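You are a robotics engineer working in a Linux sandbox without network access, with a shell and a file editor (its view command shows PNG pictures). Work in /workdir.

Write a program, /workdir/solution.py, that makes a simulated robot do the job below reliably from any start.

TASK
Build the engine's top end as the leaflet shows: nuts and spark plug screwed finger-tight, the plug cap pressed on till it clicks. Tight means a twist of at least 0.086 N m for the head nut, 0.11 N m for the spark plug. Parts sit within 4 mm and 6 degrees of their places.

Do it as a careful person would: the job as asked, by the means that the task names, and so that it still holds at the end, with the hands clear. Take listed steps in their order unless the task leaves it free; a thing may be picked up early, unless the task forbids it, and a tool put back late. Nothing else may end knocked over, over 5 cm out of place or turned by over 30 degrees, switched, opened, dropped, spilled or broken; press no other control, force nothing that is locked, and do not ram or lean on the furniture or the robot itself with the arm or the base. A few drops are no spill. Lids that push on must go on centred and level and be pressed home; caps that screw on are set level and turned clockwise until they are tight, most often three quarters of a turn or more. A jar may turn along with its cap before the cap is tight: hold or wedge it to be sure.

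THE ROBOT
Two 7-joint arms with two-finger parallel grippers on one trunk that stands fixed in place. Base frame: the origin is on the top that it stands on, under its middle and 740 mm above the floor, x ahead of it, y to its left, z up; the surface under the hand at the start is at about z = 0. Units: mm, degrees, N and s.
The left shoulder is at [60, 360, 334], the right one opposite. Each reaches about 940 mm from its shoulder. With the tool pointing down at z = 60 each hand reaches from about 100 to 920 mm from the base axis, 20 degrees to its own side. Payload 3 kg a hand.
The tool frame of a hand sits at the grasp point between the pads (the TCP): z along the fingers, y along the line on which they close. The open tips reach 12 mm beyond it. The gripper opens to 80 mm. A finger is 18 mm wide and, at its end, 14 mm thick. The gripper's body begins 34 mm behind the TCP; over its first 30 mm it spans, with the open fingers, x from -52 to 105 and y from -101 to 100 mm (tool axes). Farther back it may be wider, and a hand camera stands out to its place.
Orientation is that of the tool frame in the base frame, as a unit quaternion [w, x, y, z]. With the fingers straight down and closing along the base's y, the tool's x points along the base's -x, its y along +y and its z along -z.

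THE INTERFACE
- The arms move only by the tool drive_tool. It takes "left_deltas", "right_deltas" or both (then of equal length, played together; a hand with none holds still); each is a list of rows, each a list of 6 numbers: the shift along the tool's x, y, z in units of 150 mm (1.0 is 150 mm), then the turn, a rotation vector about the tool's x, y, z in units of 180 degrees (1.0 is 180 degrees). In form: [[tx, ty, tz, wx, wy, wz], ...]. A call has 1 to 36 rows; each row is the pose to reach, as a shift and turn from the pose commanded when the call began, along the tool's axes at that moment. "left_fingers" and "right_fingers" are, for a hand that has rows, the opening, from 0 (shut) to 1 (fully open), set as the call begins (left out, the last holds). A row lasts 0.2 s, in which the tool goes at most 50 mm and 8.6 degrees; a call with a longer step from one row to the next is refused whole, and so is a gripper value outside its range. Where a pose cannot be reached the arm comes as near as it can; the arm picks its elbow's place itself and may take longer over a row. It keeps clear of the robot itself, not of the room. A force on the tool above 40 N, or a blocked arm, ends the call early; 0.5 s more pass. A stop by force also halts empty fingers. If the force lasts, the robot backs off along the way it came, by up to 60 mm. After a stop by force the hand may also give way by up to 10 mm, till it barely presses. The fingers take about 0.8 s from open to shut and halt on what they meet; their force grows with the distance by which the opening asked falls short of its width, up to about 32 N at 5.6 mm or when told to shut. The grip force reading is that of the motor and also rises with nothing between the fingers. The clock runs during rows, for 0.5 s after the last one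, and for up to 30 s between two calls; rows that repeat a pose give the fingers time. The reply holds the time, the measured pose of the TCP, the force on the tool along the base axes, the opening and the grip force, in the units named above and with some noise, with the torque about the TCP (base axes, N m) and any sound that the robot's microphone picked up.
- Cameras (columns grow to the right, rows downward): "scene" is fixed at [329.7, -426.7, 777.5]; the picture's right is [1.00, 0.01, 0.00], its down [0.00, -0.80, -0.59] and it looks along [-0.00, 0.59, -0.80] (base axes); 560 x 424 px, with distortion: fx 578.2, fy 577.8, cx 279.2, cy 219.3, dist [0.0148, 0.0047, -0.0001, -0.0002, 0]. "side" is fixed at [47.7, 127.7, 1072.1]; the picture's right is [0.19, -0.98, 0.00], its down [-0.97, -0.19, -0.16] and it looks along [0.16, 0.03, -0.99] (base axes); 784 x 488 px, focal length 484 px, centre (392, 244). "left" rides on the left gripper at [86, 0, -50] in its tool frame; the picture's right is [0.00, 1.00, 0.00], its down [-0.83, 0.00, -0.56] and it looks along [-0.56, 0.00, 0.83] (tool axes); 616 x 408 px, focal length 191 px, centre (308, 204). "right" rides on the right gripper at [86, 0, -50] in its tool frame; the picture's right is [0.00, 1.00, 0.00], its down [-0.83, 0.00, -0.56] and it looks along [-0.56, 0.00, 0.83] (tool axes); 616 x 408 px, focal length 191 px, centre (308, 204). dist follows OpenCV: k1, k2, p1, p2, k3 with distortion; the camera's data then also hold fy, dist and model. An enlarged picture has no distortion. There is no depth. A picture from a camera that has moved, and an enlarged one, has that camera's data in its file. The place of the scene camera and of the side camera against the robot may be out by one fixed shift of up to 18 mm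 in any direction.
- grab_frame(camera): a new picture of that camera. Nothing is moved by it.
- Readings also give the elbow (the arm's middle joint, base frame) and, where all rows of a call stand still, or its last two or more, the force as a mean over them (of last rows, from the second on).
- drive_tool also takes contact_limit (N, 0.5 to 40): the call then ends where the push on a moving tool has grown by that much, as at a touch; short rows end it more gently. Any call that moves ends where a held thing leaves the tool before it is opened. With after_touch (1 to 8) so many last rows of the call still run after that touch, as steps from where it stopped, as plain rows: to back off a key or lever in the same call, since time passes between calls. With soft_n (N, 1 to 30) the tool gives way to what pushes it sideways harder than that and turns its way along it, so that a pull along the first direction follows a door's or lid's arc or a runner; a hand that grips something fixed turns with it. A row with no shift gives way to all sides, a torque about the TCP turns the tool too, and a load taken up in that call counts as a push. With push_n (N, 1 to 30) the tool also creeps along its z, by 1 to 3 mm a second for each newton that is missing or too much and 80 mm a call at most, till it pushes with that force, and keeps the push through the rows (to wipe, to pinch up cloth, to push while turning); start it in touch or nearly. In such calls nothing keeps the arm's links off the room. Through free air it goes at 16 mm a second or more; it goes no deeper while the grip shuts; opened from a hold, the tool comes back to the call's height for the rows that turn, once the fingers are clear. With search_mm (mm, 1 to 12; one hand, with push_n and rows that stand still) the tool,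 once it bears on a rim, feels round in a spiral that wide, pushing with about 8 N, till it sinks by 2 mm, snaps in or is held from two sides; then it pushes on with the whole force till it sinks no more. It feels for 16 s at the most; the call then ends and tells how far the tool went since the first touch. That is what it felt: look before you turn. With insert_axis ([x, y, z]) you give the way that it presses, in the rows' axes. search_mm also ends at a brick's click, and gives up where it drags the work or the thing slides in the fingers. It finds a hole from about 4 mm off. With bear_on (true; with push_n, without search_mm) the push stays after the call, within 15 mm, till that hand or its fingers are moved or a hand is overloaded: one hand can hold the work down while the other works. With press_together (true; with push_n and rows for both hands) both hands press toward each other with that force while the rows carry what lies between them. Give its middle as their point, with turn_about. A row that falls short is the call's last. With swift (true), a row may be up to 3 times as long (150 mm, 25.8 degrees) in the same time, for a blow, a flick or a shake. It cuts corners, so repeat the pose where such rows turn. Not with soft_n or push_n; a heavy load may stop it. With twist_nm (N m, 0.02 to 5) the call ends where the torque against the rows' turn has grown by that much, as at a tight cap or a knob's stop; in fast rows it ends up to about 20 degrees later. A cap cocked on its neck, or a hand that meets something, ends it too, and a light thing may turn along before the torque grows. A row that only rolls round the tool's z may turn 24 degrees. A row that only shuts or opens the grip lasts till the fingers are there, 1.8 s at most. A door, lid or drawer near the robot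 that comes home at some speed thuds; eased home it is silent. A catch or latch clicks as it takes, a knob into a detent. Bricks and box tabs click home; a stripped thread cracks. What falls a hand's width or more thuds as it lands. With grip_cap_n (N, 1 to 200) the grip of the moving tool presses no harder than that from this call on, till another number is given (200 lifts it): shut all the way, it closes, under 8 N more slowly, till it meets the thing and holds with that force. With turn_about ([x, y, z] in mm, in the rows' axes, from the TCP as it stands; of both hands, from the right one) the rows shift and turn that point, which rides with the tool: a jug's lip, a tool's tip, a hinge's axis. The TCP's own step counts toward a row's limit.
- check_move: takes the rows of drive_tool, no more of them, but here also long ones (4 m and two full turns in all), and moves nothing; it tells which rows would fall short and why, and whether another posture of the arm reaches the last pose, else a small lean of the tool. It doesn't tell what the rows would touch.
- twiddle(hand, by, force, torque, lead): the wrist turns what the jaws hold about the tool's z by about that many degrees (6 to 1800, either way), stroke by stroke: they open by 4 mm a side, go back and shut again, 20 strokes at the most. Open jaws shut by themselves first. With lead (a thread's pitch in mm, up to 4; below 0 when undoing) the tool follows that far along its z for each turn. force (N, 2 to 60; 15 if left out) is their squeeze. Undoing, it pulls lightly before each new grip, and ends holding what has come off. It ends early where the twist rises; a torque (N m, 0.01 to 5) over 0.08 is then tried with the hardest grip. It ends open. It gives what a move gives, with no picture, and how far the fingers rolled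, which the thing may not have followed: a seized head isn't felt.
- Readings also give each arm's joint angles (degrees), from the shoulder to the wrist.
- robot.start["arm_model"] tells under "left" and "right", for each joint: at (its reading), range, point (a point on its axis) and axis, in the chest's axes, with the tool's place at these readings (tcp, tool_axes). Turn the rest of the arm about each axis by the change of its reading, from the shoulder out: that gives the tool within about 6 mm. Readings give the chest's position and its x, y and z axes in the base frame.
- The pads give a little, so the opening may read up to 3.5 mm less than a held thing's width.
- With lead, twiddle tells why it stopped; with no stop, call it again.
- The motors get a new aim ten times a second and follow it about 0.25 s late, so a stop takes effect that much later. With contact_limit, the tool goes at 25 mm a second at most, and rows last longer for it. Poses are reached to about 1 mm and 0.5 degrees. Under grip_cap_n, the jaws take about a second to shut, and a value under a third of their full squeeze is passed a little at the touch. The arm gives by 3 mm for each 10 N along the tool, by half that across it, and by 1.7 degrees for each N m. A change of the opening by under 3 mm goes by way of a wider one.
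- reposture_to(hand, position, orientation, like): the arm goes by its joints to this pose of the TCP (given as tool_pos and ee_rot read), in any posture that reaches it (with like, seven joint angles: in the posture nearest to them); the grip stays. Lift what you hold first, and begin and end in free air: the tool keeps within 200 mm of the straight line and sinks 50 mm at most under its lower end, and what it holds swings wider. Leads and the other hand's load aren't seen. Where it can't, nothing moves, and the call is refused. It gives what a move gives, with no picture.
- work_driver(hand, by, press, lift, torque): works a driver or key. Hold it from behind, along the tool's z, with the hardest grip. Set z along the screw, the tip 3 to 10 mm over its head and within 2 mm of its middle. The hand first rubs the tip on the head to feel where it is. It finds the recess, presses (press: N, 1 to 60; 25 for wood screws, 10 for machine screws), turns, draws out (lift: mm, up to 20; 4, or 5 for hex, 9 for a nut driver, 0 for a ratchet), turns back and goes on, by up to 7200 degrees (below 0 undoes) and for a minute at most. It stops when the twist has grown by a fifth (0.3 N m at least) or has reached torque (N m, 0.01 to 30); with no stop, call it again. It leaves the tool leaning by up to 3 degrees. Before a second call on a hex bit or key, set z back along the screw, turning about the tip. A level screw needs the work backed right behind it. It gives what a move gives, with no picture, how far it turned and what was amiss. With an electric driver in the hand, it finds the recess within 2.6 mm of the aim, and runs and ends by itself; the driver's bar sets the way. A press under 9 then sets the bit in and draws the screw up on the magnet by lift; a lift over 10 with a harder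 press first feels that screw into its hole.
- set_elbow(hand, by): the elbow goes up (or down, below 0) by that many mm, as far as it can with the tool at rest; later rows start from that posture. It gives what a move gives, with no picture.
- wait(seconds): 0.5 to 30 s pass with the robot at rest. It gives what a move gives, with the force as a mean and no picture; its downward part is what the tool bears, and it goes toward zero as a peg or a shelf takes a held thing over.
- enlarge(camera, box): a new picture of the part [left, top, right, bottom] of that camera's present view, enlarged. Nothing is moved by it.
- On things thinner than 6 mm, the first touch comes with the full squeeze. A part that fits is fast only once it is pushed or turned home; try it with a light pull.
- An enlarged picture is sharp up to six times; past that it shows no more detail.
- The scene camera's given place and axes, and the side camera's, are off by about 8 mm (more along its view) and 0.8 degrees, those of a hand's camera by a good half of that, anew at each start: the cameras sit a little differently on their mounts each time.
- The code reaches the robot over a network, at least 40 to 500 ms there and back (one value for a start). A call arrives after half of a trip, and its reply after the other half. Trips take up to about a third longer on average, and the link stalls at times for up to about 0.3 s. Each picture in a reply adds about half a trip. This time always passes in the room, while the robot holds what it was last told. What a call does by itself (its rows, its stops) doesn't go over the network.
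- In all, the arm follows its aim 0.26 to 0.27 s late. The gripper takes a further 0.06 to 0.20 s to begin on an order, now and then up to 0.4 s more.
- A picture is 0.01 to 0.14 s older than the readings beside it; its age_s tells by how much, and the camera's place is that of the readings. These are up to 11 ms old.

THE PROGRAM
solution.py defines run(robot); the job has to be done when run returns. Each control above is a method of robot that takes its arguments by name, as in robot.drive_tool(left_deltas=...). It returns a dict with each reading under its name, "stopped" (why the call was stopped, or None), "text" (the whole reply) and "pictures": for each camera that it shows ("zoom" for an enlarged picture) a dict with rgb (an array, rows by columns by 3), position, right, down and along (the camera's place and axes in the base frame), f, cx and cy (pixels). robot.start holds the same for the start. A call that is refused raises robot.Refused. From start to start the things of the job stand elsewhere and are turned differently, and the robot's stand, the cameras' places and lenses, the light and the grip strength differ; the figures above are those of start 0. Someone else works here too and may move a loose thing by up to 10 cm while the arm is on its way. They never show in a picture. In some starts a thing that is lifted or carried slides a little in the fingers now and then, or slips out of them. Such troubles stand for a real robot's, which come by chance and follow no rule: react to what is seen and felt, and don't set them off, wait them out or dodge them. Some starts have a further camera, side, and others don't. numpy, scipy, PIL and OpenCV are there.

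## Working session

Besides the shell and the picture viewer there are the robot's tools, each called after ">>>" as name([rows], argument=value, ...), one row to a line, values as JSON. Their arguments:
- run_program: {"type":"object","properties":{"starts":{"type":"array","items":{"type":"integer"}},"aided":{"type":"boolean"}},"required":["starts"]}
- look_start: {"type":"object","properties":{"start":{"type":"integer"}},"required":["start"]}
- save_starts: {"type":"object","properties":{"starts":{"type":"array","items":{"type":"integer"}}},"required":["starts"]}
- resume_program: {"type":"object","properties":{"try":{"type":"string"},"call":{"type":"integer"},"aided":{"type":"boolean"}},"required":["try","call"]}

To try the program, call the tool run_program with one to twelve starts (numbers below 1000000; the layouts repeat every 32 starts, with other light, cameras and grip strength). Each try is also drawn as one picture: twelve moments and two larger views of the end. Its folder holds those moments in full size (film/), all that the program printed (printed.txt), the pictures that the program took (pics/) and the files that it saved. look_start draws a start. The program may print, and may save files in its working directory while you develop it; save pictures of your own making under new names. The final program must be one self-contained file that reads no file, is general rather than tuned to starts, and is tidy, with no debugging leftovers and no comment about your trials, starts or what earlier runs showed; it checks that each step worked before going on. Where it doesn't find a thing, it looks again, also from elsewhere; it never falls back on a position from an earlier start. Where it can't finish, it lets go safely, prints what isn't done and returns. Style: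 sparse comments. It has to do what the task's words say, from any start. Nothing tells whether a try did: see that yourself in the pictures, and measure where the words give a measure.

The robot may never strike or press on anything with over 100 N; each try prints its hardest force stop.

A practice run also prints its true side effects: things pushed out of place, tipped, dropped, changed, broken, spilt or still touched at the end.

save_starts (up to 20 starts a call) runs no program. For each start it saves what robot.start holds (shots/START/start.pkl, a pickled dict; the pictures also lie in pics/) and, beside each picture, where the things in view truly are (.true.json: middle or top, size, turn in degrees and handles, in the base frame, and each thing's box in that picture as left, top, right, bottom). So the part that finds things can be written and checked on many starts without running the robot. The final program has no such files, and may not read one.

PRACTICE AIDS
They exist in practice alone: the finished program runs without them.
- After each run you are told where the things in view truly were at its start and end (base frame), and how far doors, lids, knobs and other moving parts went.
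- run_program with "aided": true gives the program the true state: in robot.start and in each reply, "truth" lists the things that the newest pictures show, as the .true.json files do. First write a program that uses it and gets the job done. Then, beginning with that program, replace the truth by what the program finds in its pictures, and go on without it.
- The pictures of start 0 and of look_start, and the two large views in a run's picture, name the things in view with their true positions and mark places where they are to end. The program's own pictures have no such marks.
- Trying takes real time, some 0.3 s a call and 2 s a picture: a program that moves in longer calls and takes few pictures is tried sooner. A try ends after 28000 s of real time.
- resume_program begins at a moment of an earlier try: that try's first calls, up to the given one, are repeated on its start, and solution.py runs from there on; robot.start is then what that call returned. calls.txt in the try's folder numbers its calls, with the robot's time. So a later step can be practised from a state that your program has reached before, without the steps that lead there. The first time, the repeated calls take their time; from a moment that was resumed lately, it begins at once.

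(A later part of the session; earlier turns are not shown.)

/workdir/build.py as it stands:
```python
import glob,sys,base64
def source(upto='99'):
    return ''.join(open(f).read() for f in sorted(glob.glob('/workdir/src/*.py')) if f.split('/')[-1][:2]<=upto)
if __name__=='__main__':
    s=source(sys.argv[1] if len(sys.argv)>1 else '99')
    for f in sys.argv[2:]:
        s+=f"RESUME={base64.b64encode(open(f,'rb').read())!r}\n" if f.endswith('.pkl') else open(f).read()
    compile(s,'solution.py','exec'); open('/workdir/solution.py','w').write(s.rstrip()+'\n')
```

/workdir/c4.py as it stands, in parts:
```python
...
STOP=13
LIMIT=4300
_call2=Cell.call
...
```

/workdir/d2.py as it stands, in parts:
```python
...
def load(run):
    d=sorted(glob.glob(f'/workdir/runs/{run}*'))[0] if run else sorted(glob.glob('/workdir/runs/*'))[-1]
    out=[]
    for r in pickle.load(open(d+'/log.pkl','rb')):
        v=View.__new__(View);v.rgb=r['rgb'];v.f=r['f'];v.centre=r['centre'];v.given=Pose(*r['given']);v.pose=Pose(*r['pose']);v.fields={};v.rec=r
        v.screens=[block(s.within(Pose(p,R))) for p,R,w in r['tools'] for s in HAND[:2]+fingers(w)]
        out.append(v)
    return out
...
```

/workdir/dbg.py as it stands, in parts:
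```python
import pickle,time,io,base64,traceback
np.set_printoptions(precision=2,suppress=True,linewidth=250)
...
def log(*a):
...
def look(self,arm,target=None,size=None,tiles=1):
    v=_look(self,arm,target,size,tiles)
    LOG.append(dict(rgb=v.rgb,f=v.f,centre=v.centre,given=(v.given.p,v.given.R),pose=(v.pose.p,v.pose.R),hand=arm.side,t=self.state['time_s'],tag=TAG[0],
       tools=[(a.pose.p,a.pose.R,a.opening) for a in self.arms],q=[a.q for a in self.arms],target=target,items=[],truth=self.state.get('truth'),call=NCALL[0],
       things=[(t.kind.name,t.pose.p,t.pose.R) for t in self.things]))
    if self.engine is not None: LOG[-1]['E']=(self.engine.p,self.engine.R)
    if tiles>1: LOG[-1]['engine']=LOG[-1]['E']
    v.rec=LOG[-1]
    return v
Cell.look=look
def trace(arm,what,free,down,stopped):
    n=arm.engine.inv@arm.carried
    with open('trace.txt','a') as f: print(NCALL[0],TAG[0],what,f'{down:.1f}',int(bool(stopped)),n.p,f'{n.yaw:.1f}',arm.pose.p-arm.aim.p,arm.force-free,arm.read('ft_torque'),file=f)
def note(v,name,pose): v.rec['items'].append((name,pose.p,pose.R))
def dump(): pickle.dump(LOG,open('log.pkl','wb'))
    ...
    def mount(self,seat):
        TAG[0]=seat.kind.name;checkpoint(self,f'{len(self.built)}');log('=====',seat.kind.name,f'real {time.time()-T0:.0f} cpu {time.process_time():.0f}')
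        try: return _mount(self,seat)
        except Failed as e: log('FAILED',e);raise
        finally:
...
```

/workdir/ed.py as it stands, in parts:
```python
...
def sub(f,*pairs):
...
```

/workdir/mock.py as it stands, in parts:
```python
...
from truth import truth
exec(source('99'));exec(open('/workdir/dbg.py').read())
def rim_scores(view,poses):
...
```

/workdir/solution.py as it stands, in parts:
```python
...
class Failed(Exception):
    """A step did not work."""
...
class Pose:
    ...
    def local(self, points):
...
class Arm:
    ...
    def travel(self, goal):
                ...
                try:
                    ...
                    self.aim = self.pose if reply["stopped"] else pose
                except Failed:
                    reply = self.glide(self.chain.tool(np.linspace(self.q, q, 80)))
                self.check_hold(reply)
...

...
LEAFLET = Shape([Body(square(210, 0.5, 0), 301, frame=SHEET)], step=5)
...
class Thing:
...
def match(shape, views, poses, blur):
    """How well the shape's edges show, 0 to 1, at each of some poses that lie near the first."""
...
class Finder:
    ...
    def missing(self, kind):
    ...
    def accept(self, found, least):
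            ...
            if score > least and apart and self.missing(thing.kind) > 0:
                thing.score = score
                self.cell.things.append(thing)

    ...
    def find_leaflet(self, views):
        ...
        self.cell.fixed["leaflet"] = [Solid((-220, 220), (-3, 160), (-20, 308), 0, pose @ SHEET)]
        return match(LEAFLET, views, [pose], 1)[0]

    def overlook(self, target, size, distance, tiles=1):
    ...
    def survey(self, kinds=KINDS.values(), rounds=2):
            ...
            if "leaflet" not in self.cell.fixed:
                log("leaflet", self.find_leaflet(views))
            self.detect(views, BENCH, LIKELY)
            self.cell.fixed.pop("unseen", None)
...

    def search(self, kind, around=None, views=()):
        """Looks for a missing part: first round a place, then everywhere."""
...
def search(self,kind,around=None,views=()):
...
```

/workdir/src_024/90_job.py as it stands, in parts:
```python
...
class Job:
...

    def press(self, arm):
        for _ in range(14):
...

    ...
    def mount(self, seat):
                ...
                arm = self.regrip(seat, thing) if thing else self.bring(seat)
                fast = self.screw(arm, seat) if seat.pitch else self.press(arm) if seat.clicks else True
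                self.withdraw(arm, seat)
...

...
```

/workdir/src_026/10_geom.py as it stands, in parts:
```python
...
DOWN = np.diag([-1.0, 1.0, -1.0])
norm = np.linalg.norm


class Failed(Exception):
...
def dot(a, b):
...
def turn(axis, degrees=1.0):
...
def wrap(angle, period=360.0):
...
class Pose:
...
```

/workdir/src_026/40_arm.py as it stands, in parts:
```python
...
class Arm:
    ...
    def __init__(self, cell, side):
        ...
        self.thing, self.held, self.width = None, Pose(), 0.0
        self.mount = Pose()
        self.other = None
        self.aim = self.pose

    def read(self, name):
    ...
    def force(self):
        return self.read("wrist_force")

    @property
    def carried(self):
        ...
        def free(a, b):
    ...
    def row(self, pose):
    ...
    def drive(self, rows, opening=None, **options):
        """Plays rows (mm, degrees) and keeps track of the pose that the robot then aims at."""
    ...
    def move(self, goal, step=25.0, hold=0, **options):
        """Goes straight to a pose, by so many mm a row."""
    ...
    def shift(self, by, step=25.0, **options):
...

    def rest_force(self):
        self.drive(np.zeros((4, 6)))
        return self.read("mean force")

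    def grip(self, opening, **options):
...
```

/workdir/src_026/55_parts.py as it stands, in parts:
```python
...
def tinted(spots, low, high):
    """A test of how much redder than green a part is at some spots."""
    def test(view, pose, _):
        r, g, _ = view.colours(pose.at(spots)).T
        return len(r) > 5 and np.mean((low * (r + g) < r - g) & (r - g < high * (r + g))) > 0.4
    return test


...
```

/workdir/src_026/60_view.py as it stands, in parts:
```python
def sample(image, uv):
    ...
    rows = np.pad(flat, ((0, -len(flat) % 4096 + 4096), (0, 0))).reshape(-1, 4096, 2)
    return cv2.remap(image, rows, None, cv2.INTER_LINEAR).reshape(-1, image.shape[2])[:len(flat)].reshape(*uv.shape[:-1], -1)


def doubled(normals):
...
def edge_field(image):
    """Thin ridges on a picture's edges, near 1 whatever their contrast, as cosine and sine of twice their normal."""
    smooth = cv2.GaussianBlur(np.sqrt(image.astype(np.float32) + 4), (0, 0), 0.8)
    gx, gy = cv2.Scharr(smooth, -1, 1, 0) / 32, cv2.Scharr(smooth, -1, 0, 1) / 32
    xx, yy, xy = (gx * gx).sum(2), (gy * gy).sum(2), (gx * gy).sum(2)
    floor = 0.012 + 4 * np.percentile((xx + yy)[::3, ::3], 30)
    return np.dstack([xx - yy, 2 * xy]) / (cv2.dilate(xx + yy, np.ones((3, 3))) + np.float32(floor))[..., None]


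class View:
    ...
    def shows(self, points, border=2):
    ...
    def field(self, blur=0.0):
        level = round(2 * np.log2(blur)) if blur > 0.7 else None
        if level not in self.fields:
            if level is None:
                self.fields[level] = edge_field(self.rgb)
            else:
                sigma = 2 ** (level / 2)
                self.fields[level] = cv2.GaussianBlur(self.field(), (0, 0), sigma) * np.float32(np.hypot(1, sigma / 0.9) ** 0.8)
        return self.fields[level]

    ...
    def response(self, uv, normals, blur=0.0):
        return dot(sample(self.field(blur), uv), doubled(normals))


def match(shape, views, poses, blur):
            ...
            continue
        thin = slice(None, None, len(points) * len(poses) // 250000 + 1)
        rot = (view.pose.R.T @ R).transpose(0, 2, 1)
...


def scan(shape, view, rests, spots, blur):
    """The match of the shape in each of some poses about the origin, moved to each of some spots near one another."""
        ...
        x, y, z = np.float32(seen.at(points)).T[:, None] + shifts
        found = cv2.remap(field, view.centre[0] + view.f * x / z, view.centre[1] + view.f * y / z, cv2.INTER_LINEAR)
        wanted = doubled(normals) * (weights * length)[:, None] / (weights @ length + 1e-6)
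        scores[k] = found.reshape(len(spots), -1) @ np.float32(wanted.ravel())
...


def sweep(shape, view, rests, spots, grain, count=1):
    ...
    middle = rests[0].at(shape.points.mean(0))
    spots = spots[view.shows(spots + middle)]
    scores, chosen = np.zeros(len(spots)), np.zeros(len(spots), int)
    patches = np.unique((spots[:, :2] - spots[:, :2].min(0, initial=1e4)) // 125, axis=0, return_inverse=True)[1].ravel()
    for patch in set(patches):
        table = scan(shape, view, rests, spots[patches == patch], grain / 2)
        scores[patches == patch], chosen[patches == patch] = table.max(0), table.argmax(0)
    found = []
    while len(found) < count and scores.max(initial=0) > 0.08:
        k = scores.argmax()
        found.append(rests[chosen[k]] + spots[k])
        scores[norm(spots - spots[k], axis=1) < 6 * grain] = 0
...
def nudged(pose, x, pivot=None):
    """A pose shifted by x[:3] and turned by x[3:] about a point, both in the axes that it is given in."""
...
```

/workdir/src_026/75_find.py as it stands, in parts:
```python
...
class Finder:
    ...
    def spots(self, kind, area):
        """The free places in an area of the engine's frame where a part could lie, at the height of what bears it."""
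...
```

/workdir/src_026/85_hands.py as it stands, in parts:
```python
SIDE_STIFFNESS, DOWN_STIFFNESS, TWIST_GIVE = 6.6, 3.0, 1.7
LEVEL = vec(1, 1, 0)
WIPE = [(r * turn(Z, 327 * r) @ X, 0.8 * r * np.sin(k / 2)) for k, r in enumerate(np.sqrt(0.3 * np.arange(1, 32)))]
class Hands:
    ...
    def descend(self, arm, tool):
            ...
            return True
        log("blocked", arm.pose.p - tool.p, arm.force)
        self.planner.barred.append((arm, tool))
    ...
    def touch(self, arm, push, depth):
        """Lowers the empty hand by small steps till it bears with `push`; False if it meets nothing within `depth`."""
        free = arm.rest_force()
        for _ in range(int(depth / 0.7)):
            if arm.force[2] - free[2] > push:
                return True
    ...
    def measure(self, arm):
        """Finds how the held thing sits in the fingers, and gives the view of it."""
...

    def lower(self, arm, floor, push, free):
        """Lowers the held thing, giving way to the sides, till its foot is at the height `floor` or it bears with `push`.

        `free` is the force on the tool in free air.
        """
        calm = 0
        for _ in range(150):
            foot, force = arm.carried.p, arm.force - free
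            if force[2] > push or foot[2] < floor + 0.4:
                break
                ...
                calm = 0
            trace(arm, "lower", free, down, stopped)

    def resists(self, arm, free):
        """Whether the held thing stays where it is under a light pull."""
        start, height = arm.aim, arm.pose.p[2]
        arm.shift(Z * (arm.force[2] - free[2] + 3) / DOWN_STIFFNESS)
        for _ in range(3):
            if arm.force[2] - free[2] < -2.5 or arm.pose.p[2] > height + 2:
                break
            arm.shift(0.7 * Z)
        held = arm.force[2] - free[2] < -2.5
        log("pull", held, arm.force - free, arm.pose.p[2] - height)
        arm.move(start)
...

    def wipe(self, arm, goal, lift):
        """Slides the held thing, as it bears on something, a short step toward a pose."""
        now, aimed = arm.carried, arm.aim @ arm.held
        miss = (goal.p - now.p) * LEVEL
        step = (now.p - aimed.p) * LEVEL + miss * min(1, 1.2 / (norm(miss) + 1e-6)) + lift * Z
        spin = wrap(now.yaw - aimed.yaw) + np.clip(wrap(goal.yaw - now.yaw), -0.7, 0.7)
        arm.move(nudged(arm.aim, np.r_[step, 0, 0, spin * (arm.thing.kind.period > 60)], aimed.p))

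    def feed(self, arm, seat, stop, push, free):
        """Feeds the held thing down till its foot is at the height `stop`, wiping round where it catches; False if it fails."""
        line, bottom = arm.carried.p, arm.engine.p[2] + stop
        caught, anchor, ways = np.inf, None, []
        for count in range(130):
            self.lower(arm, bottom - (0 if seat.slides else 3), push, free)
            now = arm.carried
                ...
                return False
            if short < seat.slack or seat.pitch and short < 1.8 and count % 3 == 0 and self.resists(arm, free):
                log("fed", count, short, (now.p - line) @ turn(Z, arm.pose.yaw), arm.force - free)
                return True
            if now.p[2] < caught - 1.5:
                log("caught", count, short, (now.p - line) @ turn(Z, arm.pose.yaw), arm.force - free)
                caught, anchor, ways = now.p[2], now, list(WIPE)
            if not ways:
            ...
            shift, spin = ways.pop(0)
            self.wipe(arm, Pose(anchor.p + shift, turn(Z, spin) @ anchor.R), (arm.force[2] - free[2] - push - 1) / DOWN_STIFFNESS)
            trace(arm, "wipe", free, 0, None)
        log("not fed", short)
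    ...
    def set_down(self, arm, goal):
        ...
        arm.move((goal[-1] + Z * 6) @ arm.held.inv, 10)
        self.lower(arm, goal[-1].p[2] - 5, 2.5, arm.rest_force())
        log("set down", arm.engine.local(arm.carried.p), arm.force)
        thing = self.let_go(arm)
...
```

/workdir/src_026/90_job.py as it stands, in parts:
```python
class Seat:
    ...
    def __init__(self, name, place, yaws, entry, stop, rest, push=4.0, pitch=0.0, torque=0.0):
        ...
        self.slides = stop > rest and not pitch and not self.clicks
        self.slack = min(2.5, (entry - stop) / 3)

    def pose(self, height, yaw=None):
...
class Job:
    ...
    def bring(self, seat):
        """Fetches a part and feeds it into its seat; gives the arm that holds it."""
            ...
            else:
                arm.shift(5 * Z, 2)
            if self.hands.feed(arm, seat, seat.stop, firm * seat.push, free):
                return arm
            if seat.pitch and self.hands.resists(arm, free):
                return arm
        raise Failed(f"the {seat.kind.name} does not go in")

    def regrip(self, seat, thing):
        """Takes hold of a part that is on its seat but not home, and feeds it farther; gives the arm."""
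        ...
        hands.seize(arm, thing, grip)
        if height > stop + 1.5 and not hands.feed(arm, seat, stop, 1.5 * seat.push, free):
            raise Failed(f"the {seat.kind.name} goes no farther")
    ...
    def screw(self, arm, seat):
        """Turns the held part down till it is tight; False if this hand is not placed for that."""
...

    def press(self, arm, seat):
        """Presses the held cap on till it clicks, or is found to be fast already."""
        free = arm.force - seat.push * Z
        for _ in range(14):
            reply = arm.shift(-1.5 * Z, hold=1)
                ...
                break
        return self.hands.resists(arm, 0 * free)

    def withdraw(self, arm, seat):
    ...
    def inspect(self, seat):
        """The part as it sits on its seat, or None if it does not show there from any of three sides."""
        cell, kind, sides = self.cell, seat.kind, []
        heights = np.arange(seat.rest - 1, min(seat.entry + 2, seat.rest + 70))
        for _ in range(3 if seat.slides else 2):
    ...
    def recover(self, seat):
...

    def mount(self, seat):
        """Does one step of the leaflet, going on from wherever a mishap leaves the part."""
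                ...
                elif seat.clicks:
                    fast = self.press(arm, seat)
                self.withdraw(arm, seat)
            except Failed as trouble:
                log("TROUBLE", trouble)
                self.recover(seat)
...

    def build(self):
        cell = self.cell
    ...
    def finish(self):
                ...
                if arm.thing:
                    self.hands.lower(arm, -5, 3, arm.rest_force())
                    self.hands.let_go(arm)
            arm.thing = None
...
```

View /workdir/v/a.png

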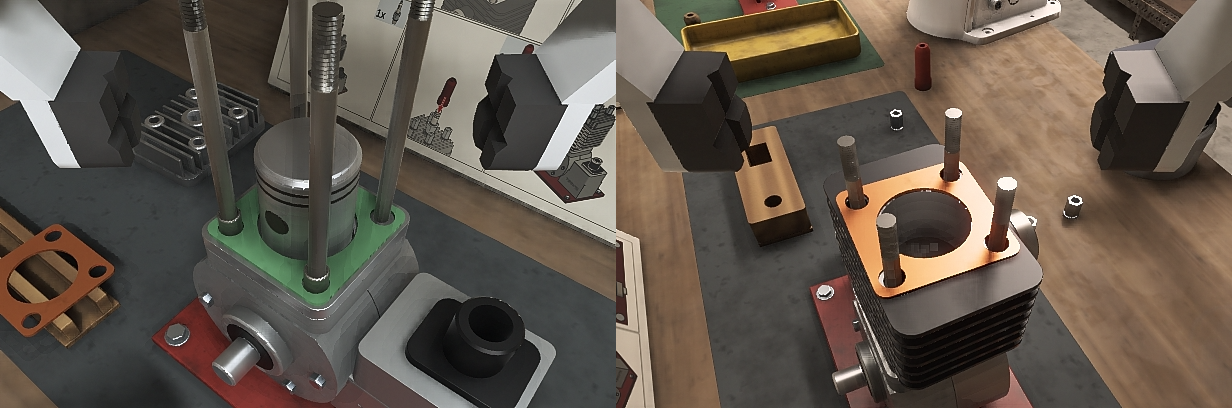

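```bash
cd /workdir; cat ed.py; cat > e1.py <<'E'
from ed import sub
sub('60_','''    return cv2.remap(image, rows, None, cv2.INTER_LINEAR).reshape(-1, image.shape[2])[:len(flat)].reshape(*uv.shape[:-1], -1)
''','''    found = cv2.remap(image, rows, None, cv2.INTER_LINEAR, borderValue=(128,) * 4)
    return found.reshape(-1, image.shape[2])[:len(flat)].reshape(*uv.shape[:-1], -1)


def packed(field):
    return np.clip(64 * field + 128.5, 0, 255).astype(np.uint8)


def unpacked(field):
    return (field - np.float32(128)) / 64
''',
'''    smooth = cv2.GaussianBlur(np.sqrt(image.astype(np.float32) + 4), (0, 0), 0.8)
    gx, gy = cv2.Scharr(smooth, -1, 1, 0) / 32, cv2.Scharr(smooth, -1, 0, 1) / 32
    xx, yy, xy = (gx * gx).sum(2), (gy * gy).sum(2), (gx * gy).sum(2)
''','''    xx = yy = xy = 0
    for channel in cv2.split(image):
        smooth = cv2.GaussianBlur(np.sqrt(channel + np.float32(4)), (0, 0), 0.8)
        gx, gy = cv2.Scharr(smooth, -1, 1, 0) / 32, cv2.Scharr(smooth, -1, 0, 1) / 32
        xx, yy, xy = xx + gx * gx, yy + gy * gy, xy + gx * gy
''',
'''        if level not in self.fields:
            if level is None:
                self.fields[level] = edge_field(self.rgb)
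            else:
                sigma = 2 ** (level / 2)
                self.fields[level] = cv2.GaussianBlur(self.field(), (0, 0), sigma) * np.float32(np.hypot(1, sigma / 0.9) ** 0.8)
''','''        if not self.fields:
            self.fields[None] = packed(edge_field(self.rgb))
        if level not in self.fields:
            sigma = 2 ** (level / 2)
            gain = np.float32(np.hypot(1, sigma / 0.9) ** 0.8)
            self.fields[level] = packed(gain * cv2.GaussianBlur(unpacked(self.fields[None]), (0, 0), sigma))
''',
'dot(sample(self.field(blur), uv), doubled(normals))','dot(unpacked(sample(self.field(blur), uv)), doubled(normals))',
'len(poses) // 250000','len(poses) // 100000',
'''        found = cv2.remap(field, view.centre[0] + view.f * x / z, view.centre[1] + view.f * y / z, cv2.INTER_LINEAR)
''','''        u, v = view.centre[0] + view.f * x / z, view.centre[1] + view.f * y / z
        found = unpacked(cv2.remap(field, u, v, cv2.INTER_LINEAR, borderValue=(128, 128)))
''',
'''    spots = spots[view.shows(spots + middle)]
    scores, chosen = np.zeros(len(spots)), np.zeros(len(spots), int)
    patches = np.unique((spots[:, :2] - spots[:, :2].min(0, initial=1e4)) // 125, axis=0, return_inverse=True)[1].ravel()
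    for patch in set(patches):
        table = scan(shape, view, rests, spots[patches == patch], grain / 2)
        scores[patches == patch], chosen[patches == patch] = table.max(0), table.argmax(0)
''','''    scores, chosen = np.zeros(len(spots)), np.zeros(len(spots), int)
    patches = (spots[:, :2] - spots[:, :2].min(0, initial=1e4)) // min(125, 60 * grain) @ (1, 1000)
    for patch in np.unique(patches):
        near = np.flatnonzero(patches == patch)
        near = near[view.shows(spots[near] + middle)]
        if len(near):
            table = scan(shape, view, rests, spots[near], grain / 2)
            scores[near], chosen[near] = table.max(0), table.argmax(0)
''')
sub('55_','''        return len(r) > 5 and np.mean((low * (r + g) < r - g) & (r - g < high * (r + g))) > 0.4
''','''        redness = ((r - g) / (r + g))[np.maximum(r, g) < 248]
        return np.sum((low < redness) & (redness < high)) > 0.4 * max(len(redness), 6)
''','at some spots."""','at some spots, those in glare left out."""')
sub('10_','norm = np.linalg.norm\n','norm = np.linalg.norm\ncv2.setNumThreads(1)\n')
sub('40_','''        self.mount = Pose()
''','''        self.mount, self.tare = Pose(), np.zeros(3)
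''','''        return self.read("wrist_force")
''','''        return self.read("wrist_force") - self.tare
''','''    def rest_force(self):
        self.drive(np.zeros((4, 6)))
        return self.read("mean force")
''','''    def weigh(self):
        """Takes the force that the tool feels now, in free air, as zero."""
        self.drive(np.zeros((4, 6)))
        self.tare = self.read("mean force")
''')
sub('85_','''        free = arm.rest_force()
        for _ in range(int(depth / 0.7)):
            if arm.force[2] - free[2] > push:''','''        arm.weigh()
        for _ in range(int(depth / 0.7)):
            if arm.force[2] > push:''',
'''    def lower(self, arm, floor, push, free):
        """Lowers the held thing, giving way to the sides, till its foot is at the height `floor` or it bears with `push`.

        `free` is the force on the tool in free air.
        """
''','''    def lower(self, arm, floor, push):
        """Lowers the held thing, giving way to the sides, till its foot is at the height `floor` or it bears with `push`."""
''','arm.carried.p, arm.force - free\n','arm.carried.p, arm.force\n','trace(arm, "lower", free, down','trace(arm, "lower", down',
'def resists(self, arm, free)','def resists(self, arm)','(arm.force[2] - free[2] + 3)','(arm.force[2] + 3)',
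'if arm.force[2] - free[2] < -2.5 or','if arm.force[2] < -2.5 or','held = arm.force[2] - free[2] < -2.5','held = arm.force[2] < -2.5',
'log("pull", held, arm.force - free,','log("pull", held, arm.force,',
'''    def wipe(self, arm, goal, lift):
        """Slides the held thing, as it bears on something, a short step toward a pose."""
        now, aimed = arm.carried, arm.aim @ arm.held
        miss = (goal.p - now.p) * LEVEL
        step = (now.p - aimed.p) * LEVEL + miss * min(1, 1.2 / (norm(miss) + 1e-6)) + lift * Z
        spin = wrap(now.yaw - aimed.yaw) + np.clip(wrap(goal.yaw - now.yaw), -0.7, 0.7)
        arm.move(nudged(arm.aim, np.r_[step, 0, 0, spin * (arm.thing.kind.period > 60)], aimed.p))
''','''    def wipe(self, arm, goal, push):
        """Takes the held thing, as it bears on something, a short step toward a pose.

        A low thing slides there. A tall one would swing in the fingers, so it hops.
        """
        kind, now, aimed = arm.thing.kind, arm.carried, arm.aim @ arm.held
        hops = kind.top > 40
        miss = (goal.p - now.p) * LEVEL
        step = (now.p - aimed.p) * LEVEL + miss * min(1, (2.5 if hops else 1.2) / (norm(miss) + 1e-6))
        spin = wrap(now.yaw - aimed.yaw) + np.clip(wrap(goal.yaw - now.yaw), -0.7, 0.7)
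        there = nudged(arm.aim, np.r_[step + Z * (arm.force[2] - push - 1) / DOWN_STIFFNESS, 0, 0, spin * (kind.period > 60)], aimed.p)
        up = Z * (arm.force[2] / DOWN_STIFFNESS + 1.2)
        arm.drive([arm.row(pose) for pose in [arm.aim + up, arm.aim + up, there + up, there + up] * int(hops) + [there]])
''',
'def feed(self, arm, seat, stop, push, free)','def feed(self, arm, seat, stop, push)',
'(0 if seat.slides else 3), push, free)','(0 if seat.slides else 3), push)','self.resists(arm, free):','self.resists(arm):',
'''log("fed", count, short, (now.p - line) @ turn(Z, arm.pose.yaw), arm.force - free)''','''log("fed", count, short, (now.p - line) @ turn(Z, arm.pose.yaw), arm.force)''',
'''log("caught", count, short, (now.p - line) @ turn(Z, arm.pose.yaw), arm.force - free)''','''log("caught", count, short, (now.p - line) @ turn(Z, arm.pose.yaw), arm.force)''',
'caught, anchor, ways = now.p[2], now, list(WIPE)','caught, anchor, ways = now.p[2], arm.aim @ arm.held, list(WIPE)',
'line, bottom = arm.carried.p,','line, bottom = (arm.aim @ arm.held).p,',
'''turn(Z, spin) @ anchor.R), (arm.force[2] - free[2] - push - 1) / DOWN_STIFFNESS)''','turn(Z, spin) @ anchor.R), push)',
'trace(arm, "wipe", free, 0','trace(arm, "wipe", 0',
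'''        self.lower(arm, goal[-1].p[2] - 5, 2.5, arm.rest_force())
''','''        arm.weigh()
        self.lower(arm, goal[-1].p[2] - 5, 2.5)
''')
sub('90_','self.slack = min(2.5, (entry - stop) / 3)','self.slack = min(5.0, 0.38 * (entry - stop))',
'''        free = arm.rest_force()
        for firm''','''        arm.weigh()
        for firm''','''                arm.shift(5 * Z, 2)
            if self.hands.feed(arm, seat, seat.stop, firm * seat.push, free):
                return arm
            if seat.pitch and self.hands.resists(arm, free):
                return arm
''','''                arm.shift(5 * Z, 2)
                self.hands.measure(arm)
            if self.hands.feed(arm, seat, seat.stop, firm * seat.push) or seat.pitch and self.hands.resists(arm):
                return arm
''','''        free = arm.rest_force()
        hands.seize''','''        arm.weigh()
        hands.seize''','1.5 * seat.push, free)','1.5 * seat.push)',
'def press(self, arm, seat):','def press(self, arm):','''        free = arm.force - seat.push * Z
''','','resists(arm, 0 * free)','resists(arm)','self.press(arm, seat)','self.press(arm)',
'min(seat.entry + 2, seat.rest + 70)','min(seat.entry + 2, seat.rest + (40 if seat.slides else 70))',
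'''                    self.hands.lower(arm, -5, 3, arm.rest_force())
''','''                    arm.weigh()
                    self.hands.lower(arm, -5, 3)
''')
E
python3 e1.py
python3 - <<'E'
s=open('/workdir/dbg.py').read()
s=s.replace("def trace(arm,what,free,down,stopped)","def trace(arm,what,down,stopped)").replace("arm.force-free","arm.force")
s=s.replace("LOG.append(dict(rgb=v.rgb,","LOG.append(dict(rgb=cv2.imencode('.png',v.rgb)[1].tobytes(),")
s=s.replace("f'real {time.time()-T0:.0f} cpu {time.process_time():.0f}')\n        try: return _mount","f'real {time.time()-T0:.0f} cpu {time.process_time():.0f} mem {resource.getrusage(0).ru_maxrss>>10}');dump()\n        try: return _mount").replace("import pickle,","import resource,pickle,")
open('/workdir/dbg.py','w').write(s)
s=open('/workdir/d2.py').read()
s=s.replace("v.rgb=r['rgb'];","v.rgb=r['rgb'] if not isinstance(r['rgb'],bytes) else cv2.imdecode(np.frombuffer(r['rgb'],'u1'),1);")
open('/workdir/d2.py','w').write(s)
E
grep -n "free" src/85_hands.py src/90_job.py | grep -v free_hand; OMP_NUM_THREADS=1 python3 mem.py 3
```

```text
import sys
def sub(f,*pairs):
    p='/workdir/'+(f if '.' in f else [x for x in __import__('glob').glob('src/*.py',root_dir='/workdir') if f in x][0])
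    s=open(p).read()
    for a,b in zip(pairs[::2],pairs[1::2]):
        if s.count(a)!=1: print('!!! count',s.count(a),repr(a[:70]));continue
        s=s.replace(a,b)
    open(p,'w').write(s)
import ['107676', '57100', '50252']
020_start1 4 (816, 1232, 3) ['126476', '71488', '51416']
base gasket 10 [26, 55] ['195796', '125388', '55056'] 3.7
barrel 51 [46, 70] ['200080', '145024', '55056'] 5.5
head gasket 10 [46, 55] ['200080', '145024', '55056'] 3.0
head 23 [46, 56] ['200080', '145024', '55056'] 4.1
reed valve 20 [47, 71] ['209760', '139264', '55056'] 5.0
dowel 1 [47, 81] ['215264', '148884', '55056'] 12.9
nut 5 [47, 88] ['237464', '155272', '55056'] 20.7
spark plug 7 [53, 77] ['237464', '155272', '55056'] 14.1
plug cap 1 [53, 81] ['237464', '161060', '55056'] 6.0
   head 1.09(1.5,0) base g 1.08(1.0,-0) barrel 1.06(1.0,-0) head g 0.95(0.6,-0) reed v 1.06(1.4,-1) nut 1.04(1.1,0) plug c 1.00(1.7) nut 0.95(1.0,1) nut 0.92(1.5,-0) dowel 0.90(1.4) spark  0.89(1.2,1) nut 0.84(2.2,2) dowel 0.81(0.8) [] 75s
[[None, 3, 0, 4, 1, -1, 2], [None, 3, 0, 4, 1, -1, 2], [None, 4, 3, 0, 1, -1, 2], [None, 3, 4, 0, 1, -1, 2]]
```

```bash
cd /workdir; cat > e2.py <<'E'
from ed import sub
sub('85_','hops = kind.top > 40','hops = kind.top > 40 and kind.size < 100','A low thing slides there. A tall one would swing in the fingers, so it hops.','It slides there; but a slim, tall thing would swing in the fingers, so that hops.')
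sub('75_','''                log("leaflet", self.find_leaflet(views))
''','''                self.find_leaflet(views)
''','''        return match(LEAFLET, views, [pose], 1)[0]
''','''        log("leaflet", match(LEAFLET, views, [pose], 1)[0])
''','''                thing.score = score
''','''                log("found", thing.kind.name, score, self.cell.engine.local(thing.middle), thing.pose.tilt, setattr(thing, "score", score))
''')
s=open('src/90_job.py').read()
a=s.index('    def mount(self, seat):');b=s.index('    def build(self):')
s=s[:a]+'''    def attempt(self, seat, thing):
        """Brings a part to its seat, or on from where it sticks there; True if all felt right to the end."""
        try:
            arm = self.regrip(seat, thing) if thing else self.bring(seat)
            if seat.pitch:
                fast = bool(thing or arm is self.turner) and self.screw(arm, seat)
            else:
                fast = not seat.clicks or self.press(arm)
            self.withdraw(arm, seat)
            return fast
        except Failed as trouble:
            log("TROUBLE", trouble)
            self.recover(seat)
            return False

    def mount(self, seat):
        """Does one step of the leaflet, going on from wherever a mishap leaves the part."""
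        cell, finder, kind = self.cell, self.finder, seat.kind
        seated = Thing(kind, cell.engine @ seat.pose(seat.rest))
        thing, retries = None, 0
        for _ in range(9):
            retries += bool(thing)
            fast = self.attempt(seat, thing)
            lost, cell.lost = cell.lost, []
            thing = self.inspect(seat) if finder.missing(kind) > 0 else None
            if thing and thing.pose.p[2] < seated.pose.p[2] + 1 and (fast or not (seat.pitch or seat.clicks)):
                return thing
            if thing and seat.slides and (retries > 1 or kind.name != "dowel"):
                return seated
            for other, place in lost + [(kind, seated.middle)] * (not any(k is kind for k, _ in lost)):
                if finder.missing(other) > 0 and not (thing and other is kind):
                    finder.search(other, place)
            if fast and not thing and finder.missing(kind) > 0:
                return seated  # felt to go home, and it lies nowhere else
        raise Failed(f"the {kind.name} could not be fitted")

'''+s[b:]
open('src/90_job.py','w').write(s)
E
python3 e2.py; cat > final.py <<'E'
"""Writes the tidy program: src without its log, note and trace statements."""
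import ast,sys,re
from build import source
s=source('99');drop=set()
for n in ast.walk(ast.parse(s)):
    if isinstance(n,ast.Expr) and isinstance(n.value,ast.Call) and getattr(n.value.func,'id','') in('log','note','trace'):
        drop|=set(range(n.lineno,n.end_lineno+1))
s=''.join(l for k,l in enumerate(s.splitlines(True),1) if k not in drop)
s=s.replace('except Failed as trouble:\n            self.','except Failed:\n            self.')
compile(s,'solution.py','exec');open(sys.argv[1] if sys.argv[1:] else 'solution.py','w').write(s.rstrip()+'\n')
E
python3 final.py /tmp/fin.py; python3 -m pyflakes /tmp/fin.py 2>&1 | head; wc /tmp/fin.py; (python3 mock.py 1 & python3 mock.py 7; wait)
```

```text
python3.13: No module named pyflakes
 1986 12497 99049 /tmp/fin.py
7 built 13 calls 492 73s clashes 0 takes 13
1 built 13 calls 568 118s clashes 0 takes 15
```

```bash
cd /workdir; sed -i 's/LIMIT=4300/LIMIT=5400/' c4.py; python3 build.py 99 dbg.py c4.py; (nohup sh -c 'for i in $(seq 1 200); do echo $(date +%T) $(free -m | awk "/Mem/{print \$3}") $(pgrep -c python); sleep 30; done' > memlog.txt 2>&1 &)
```

```text
(no output)
```

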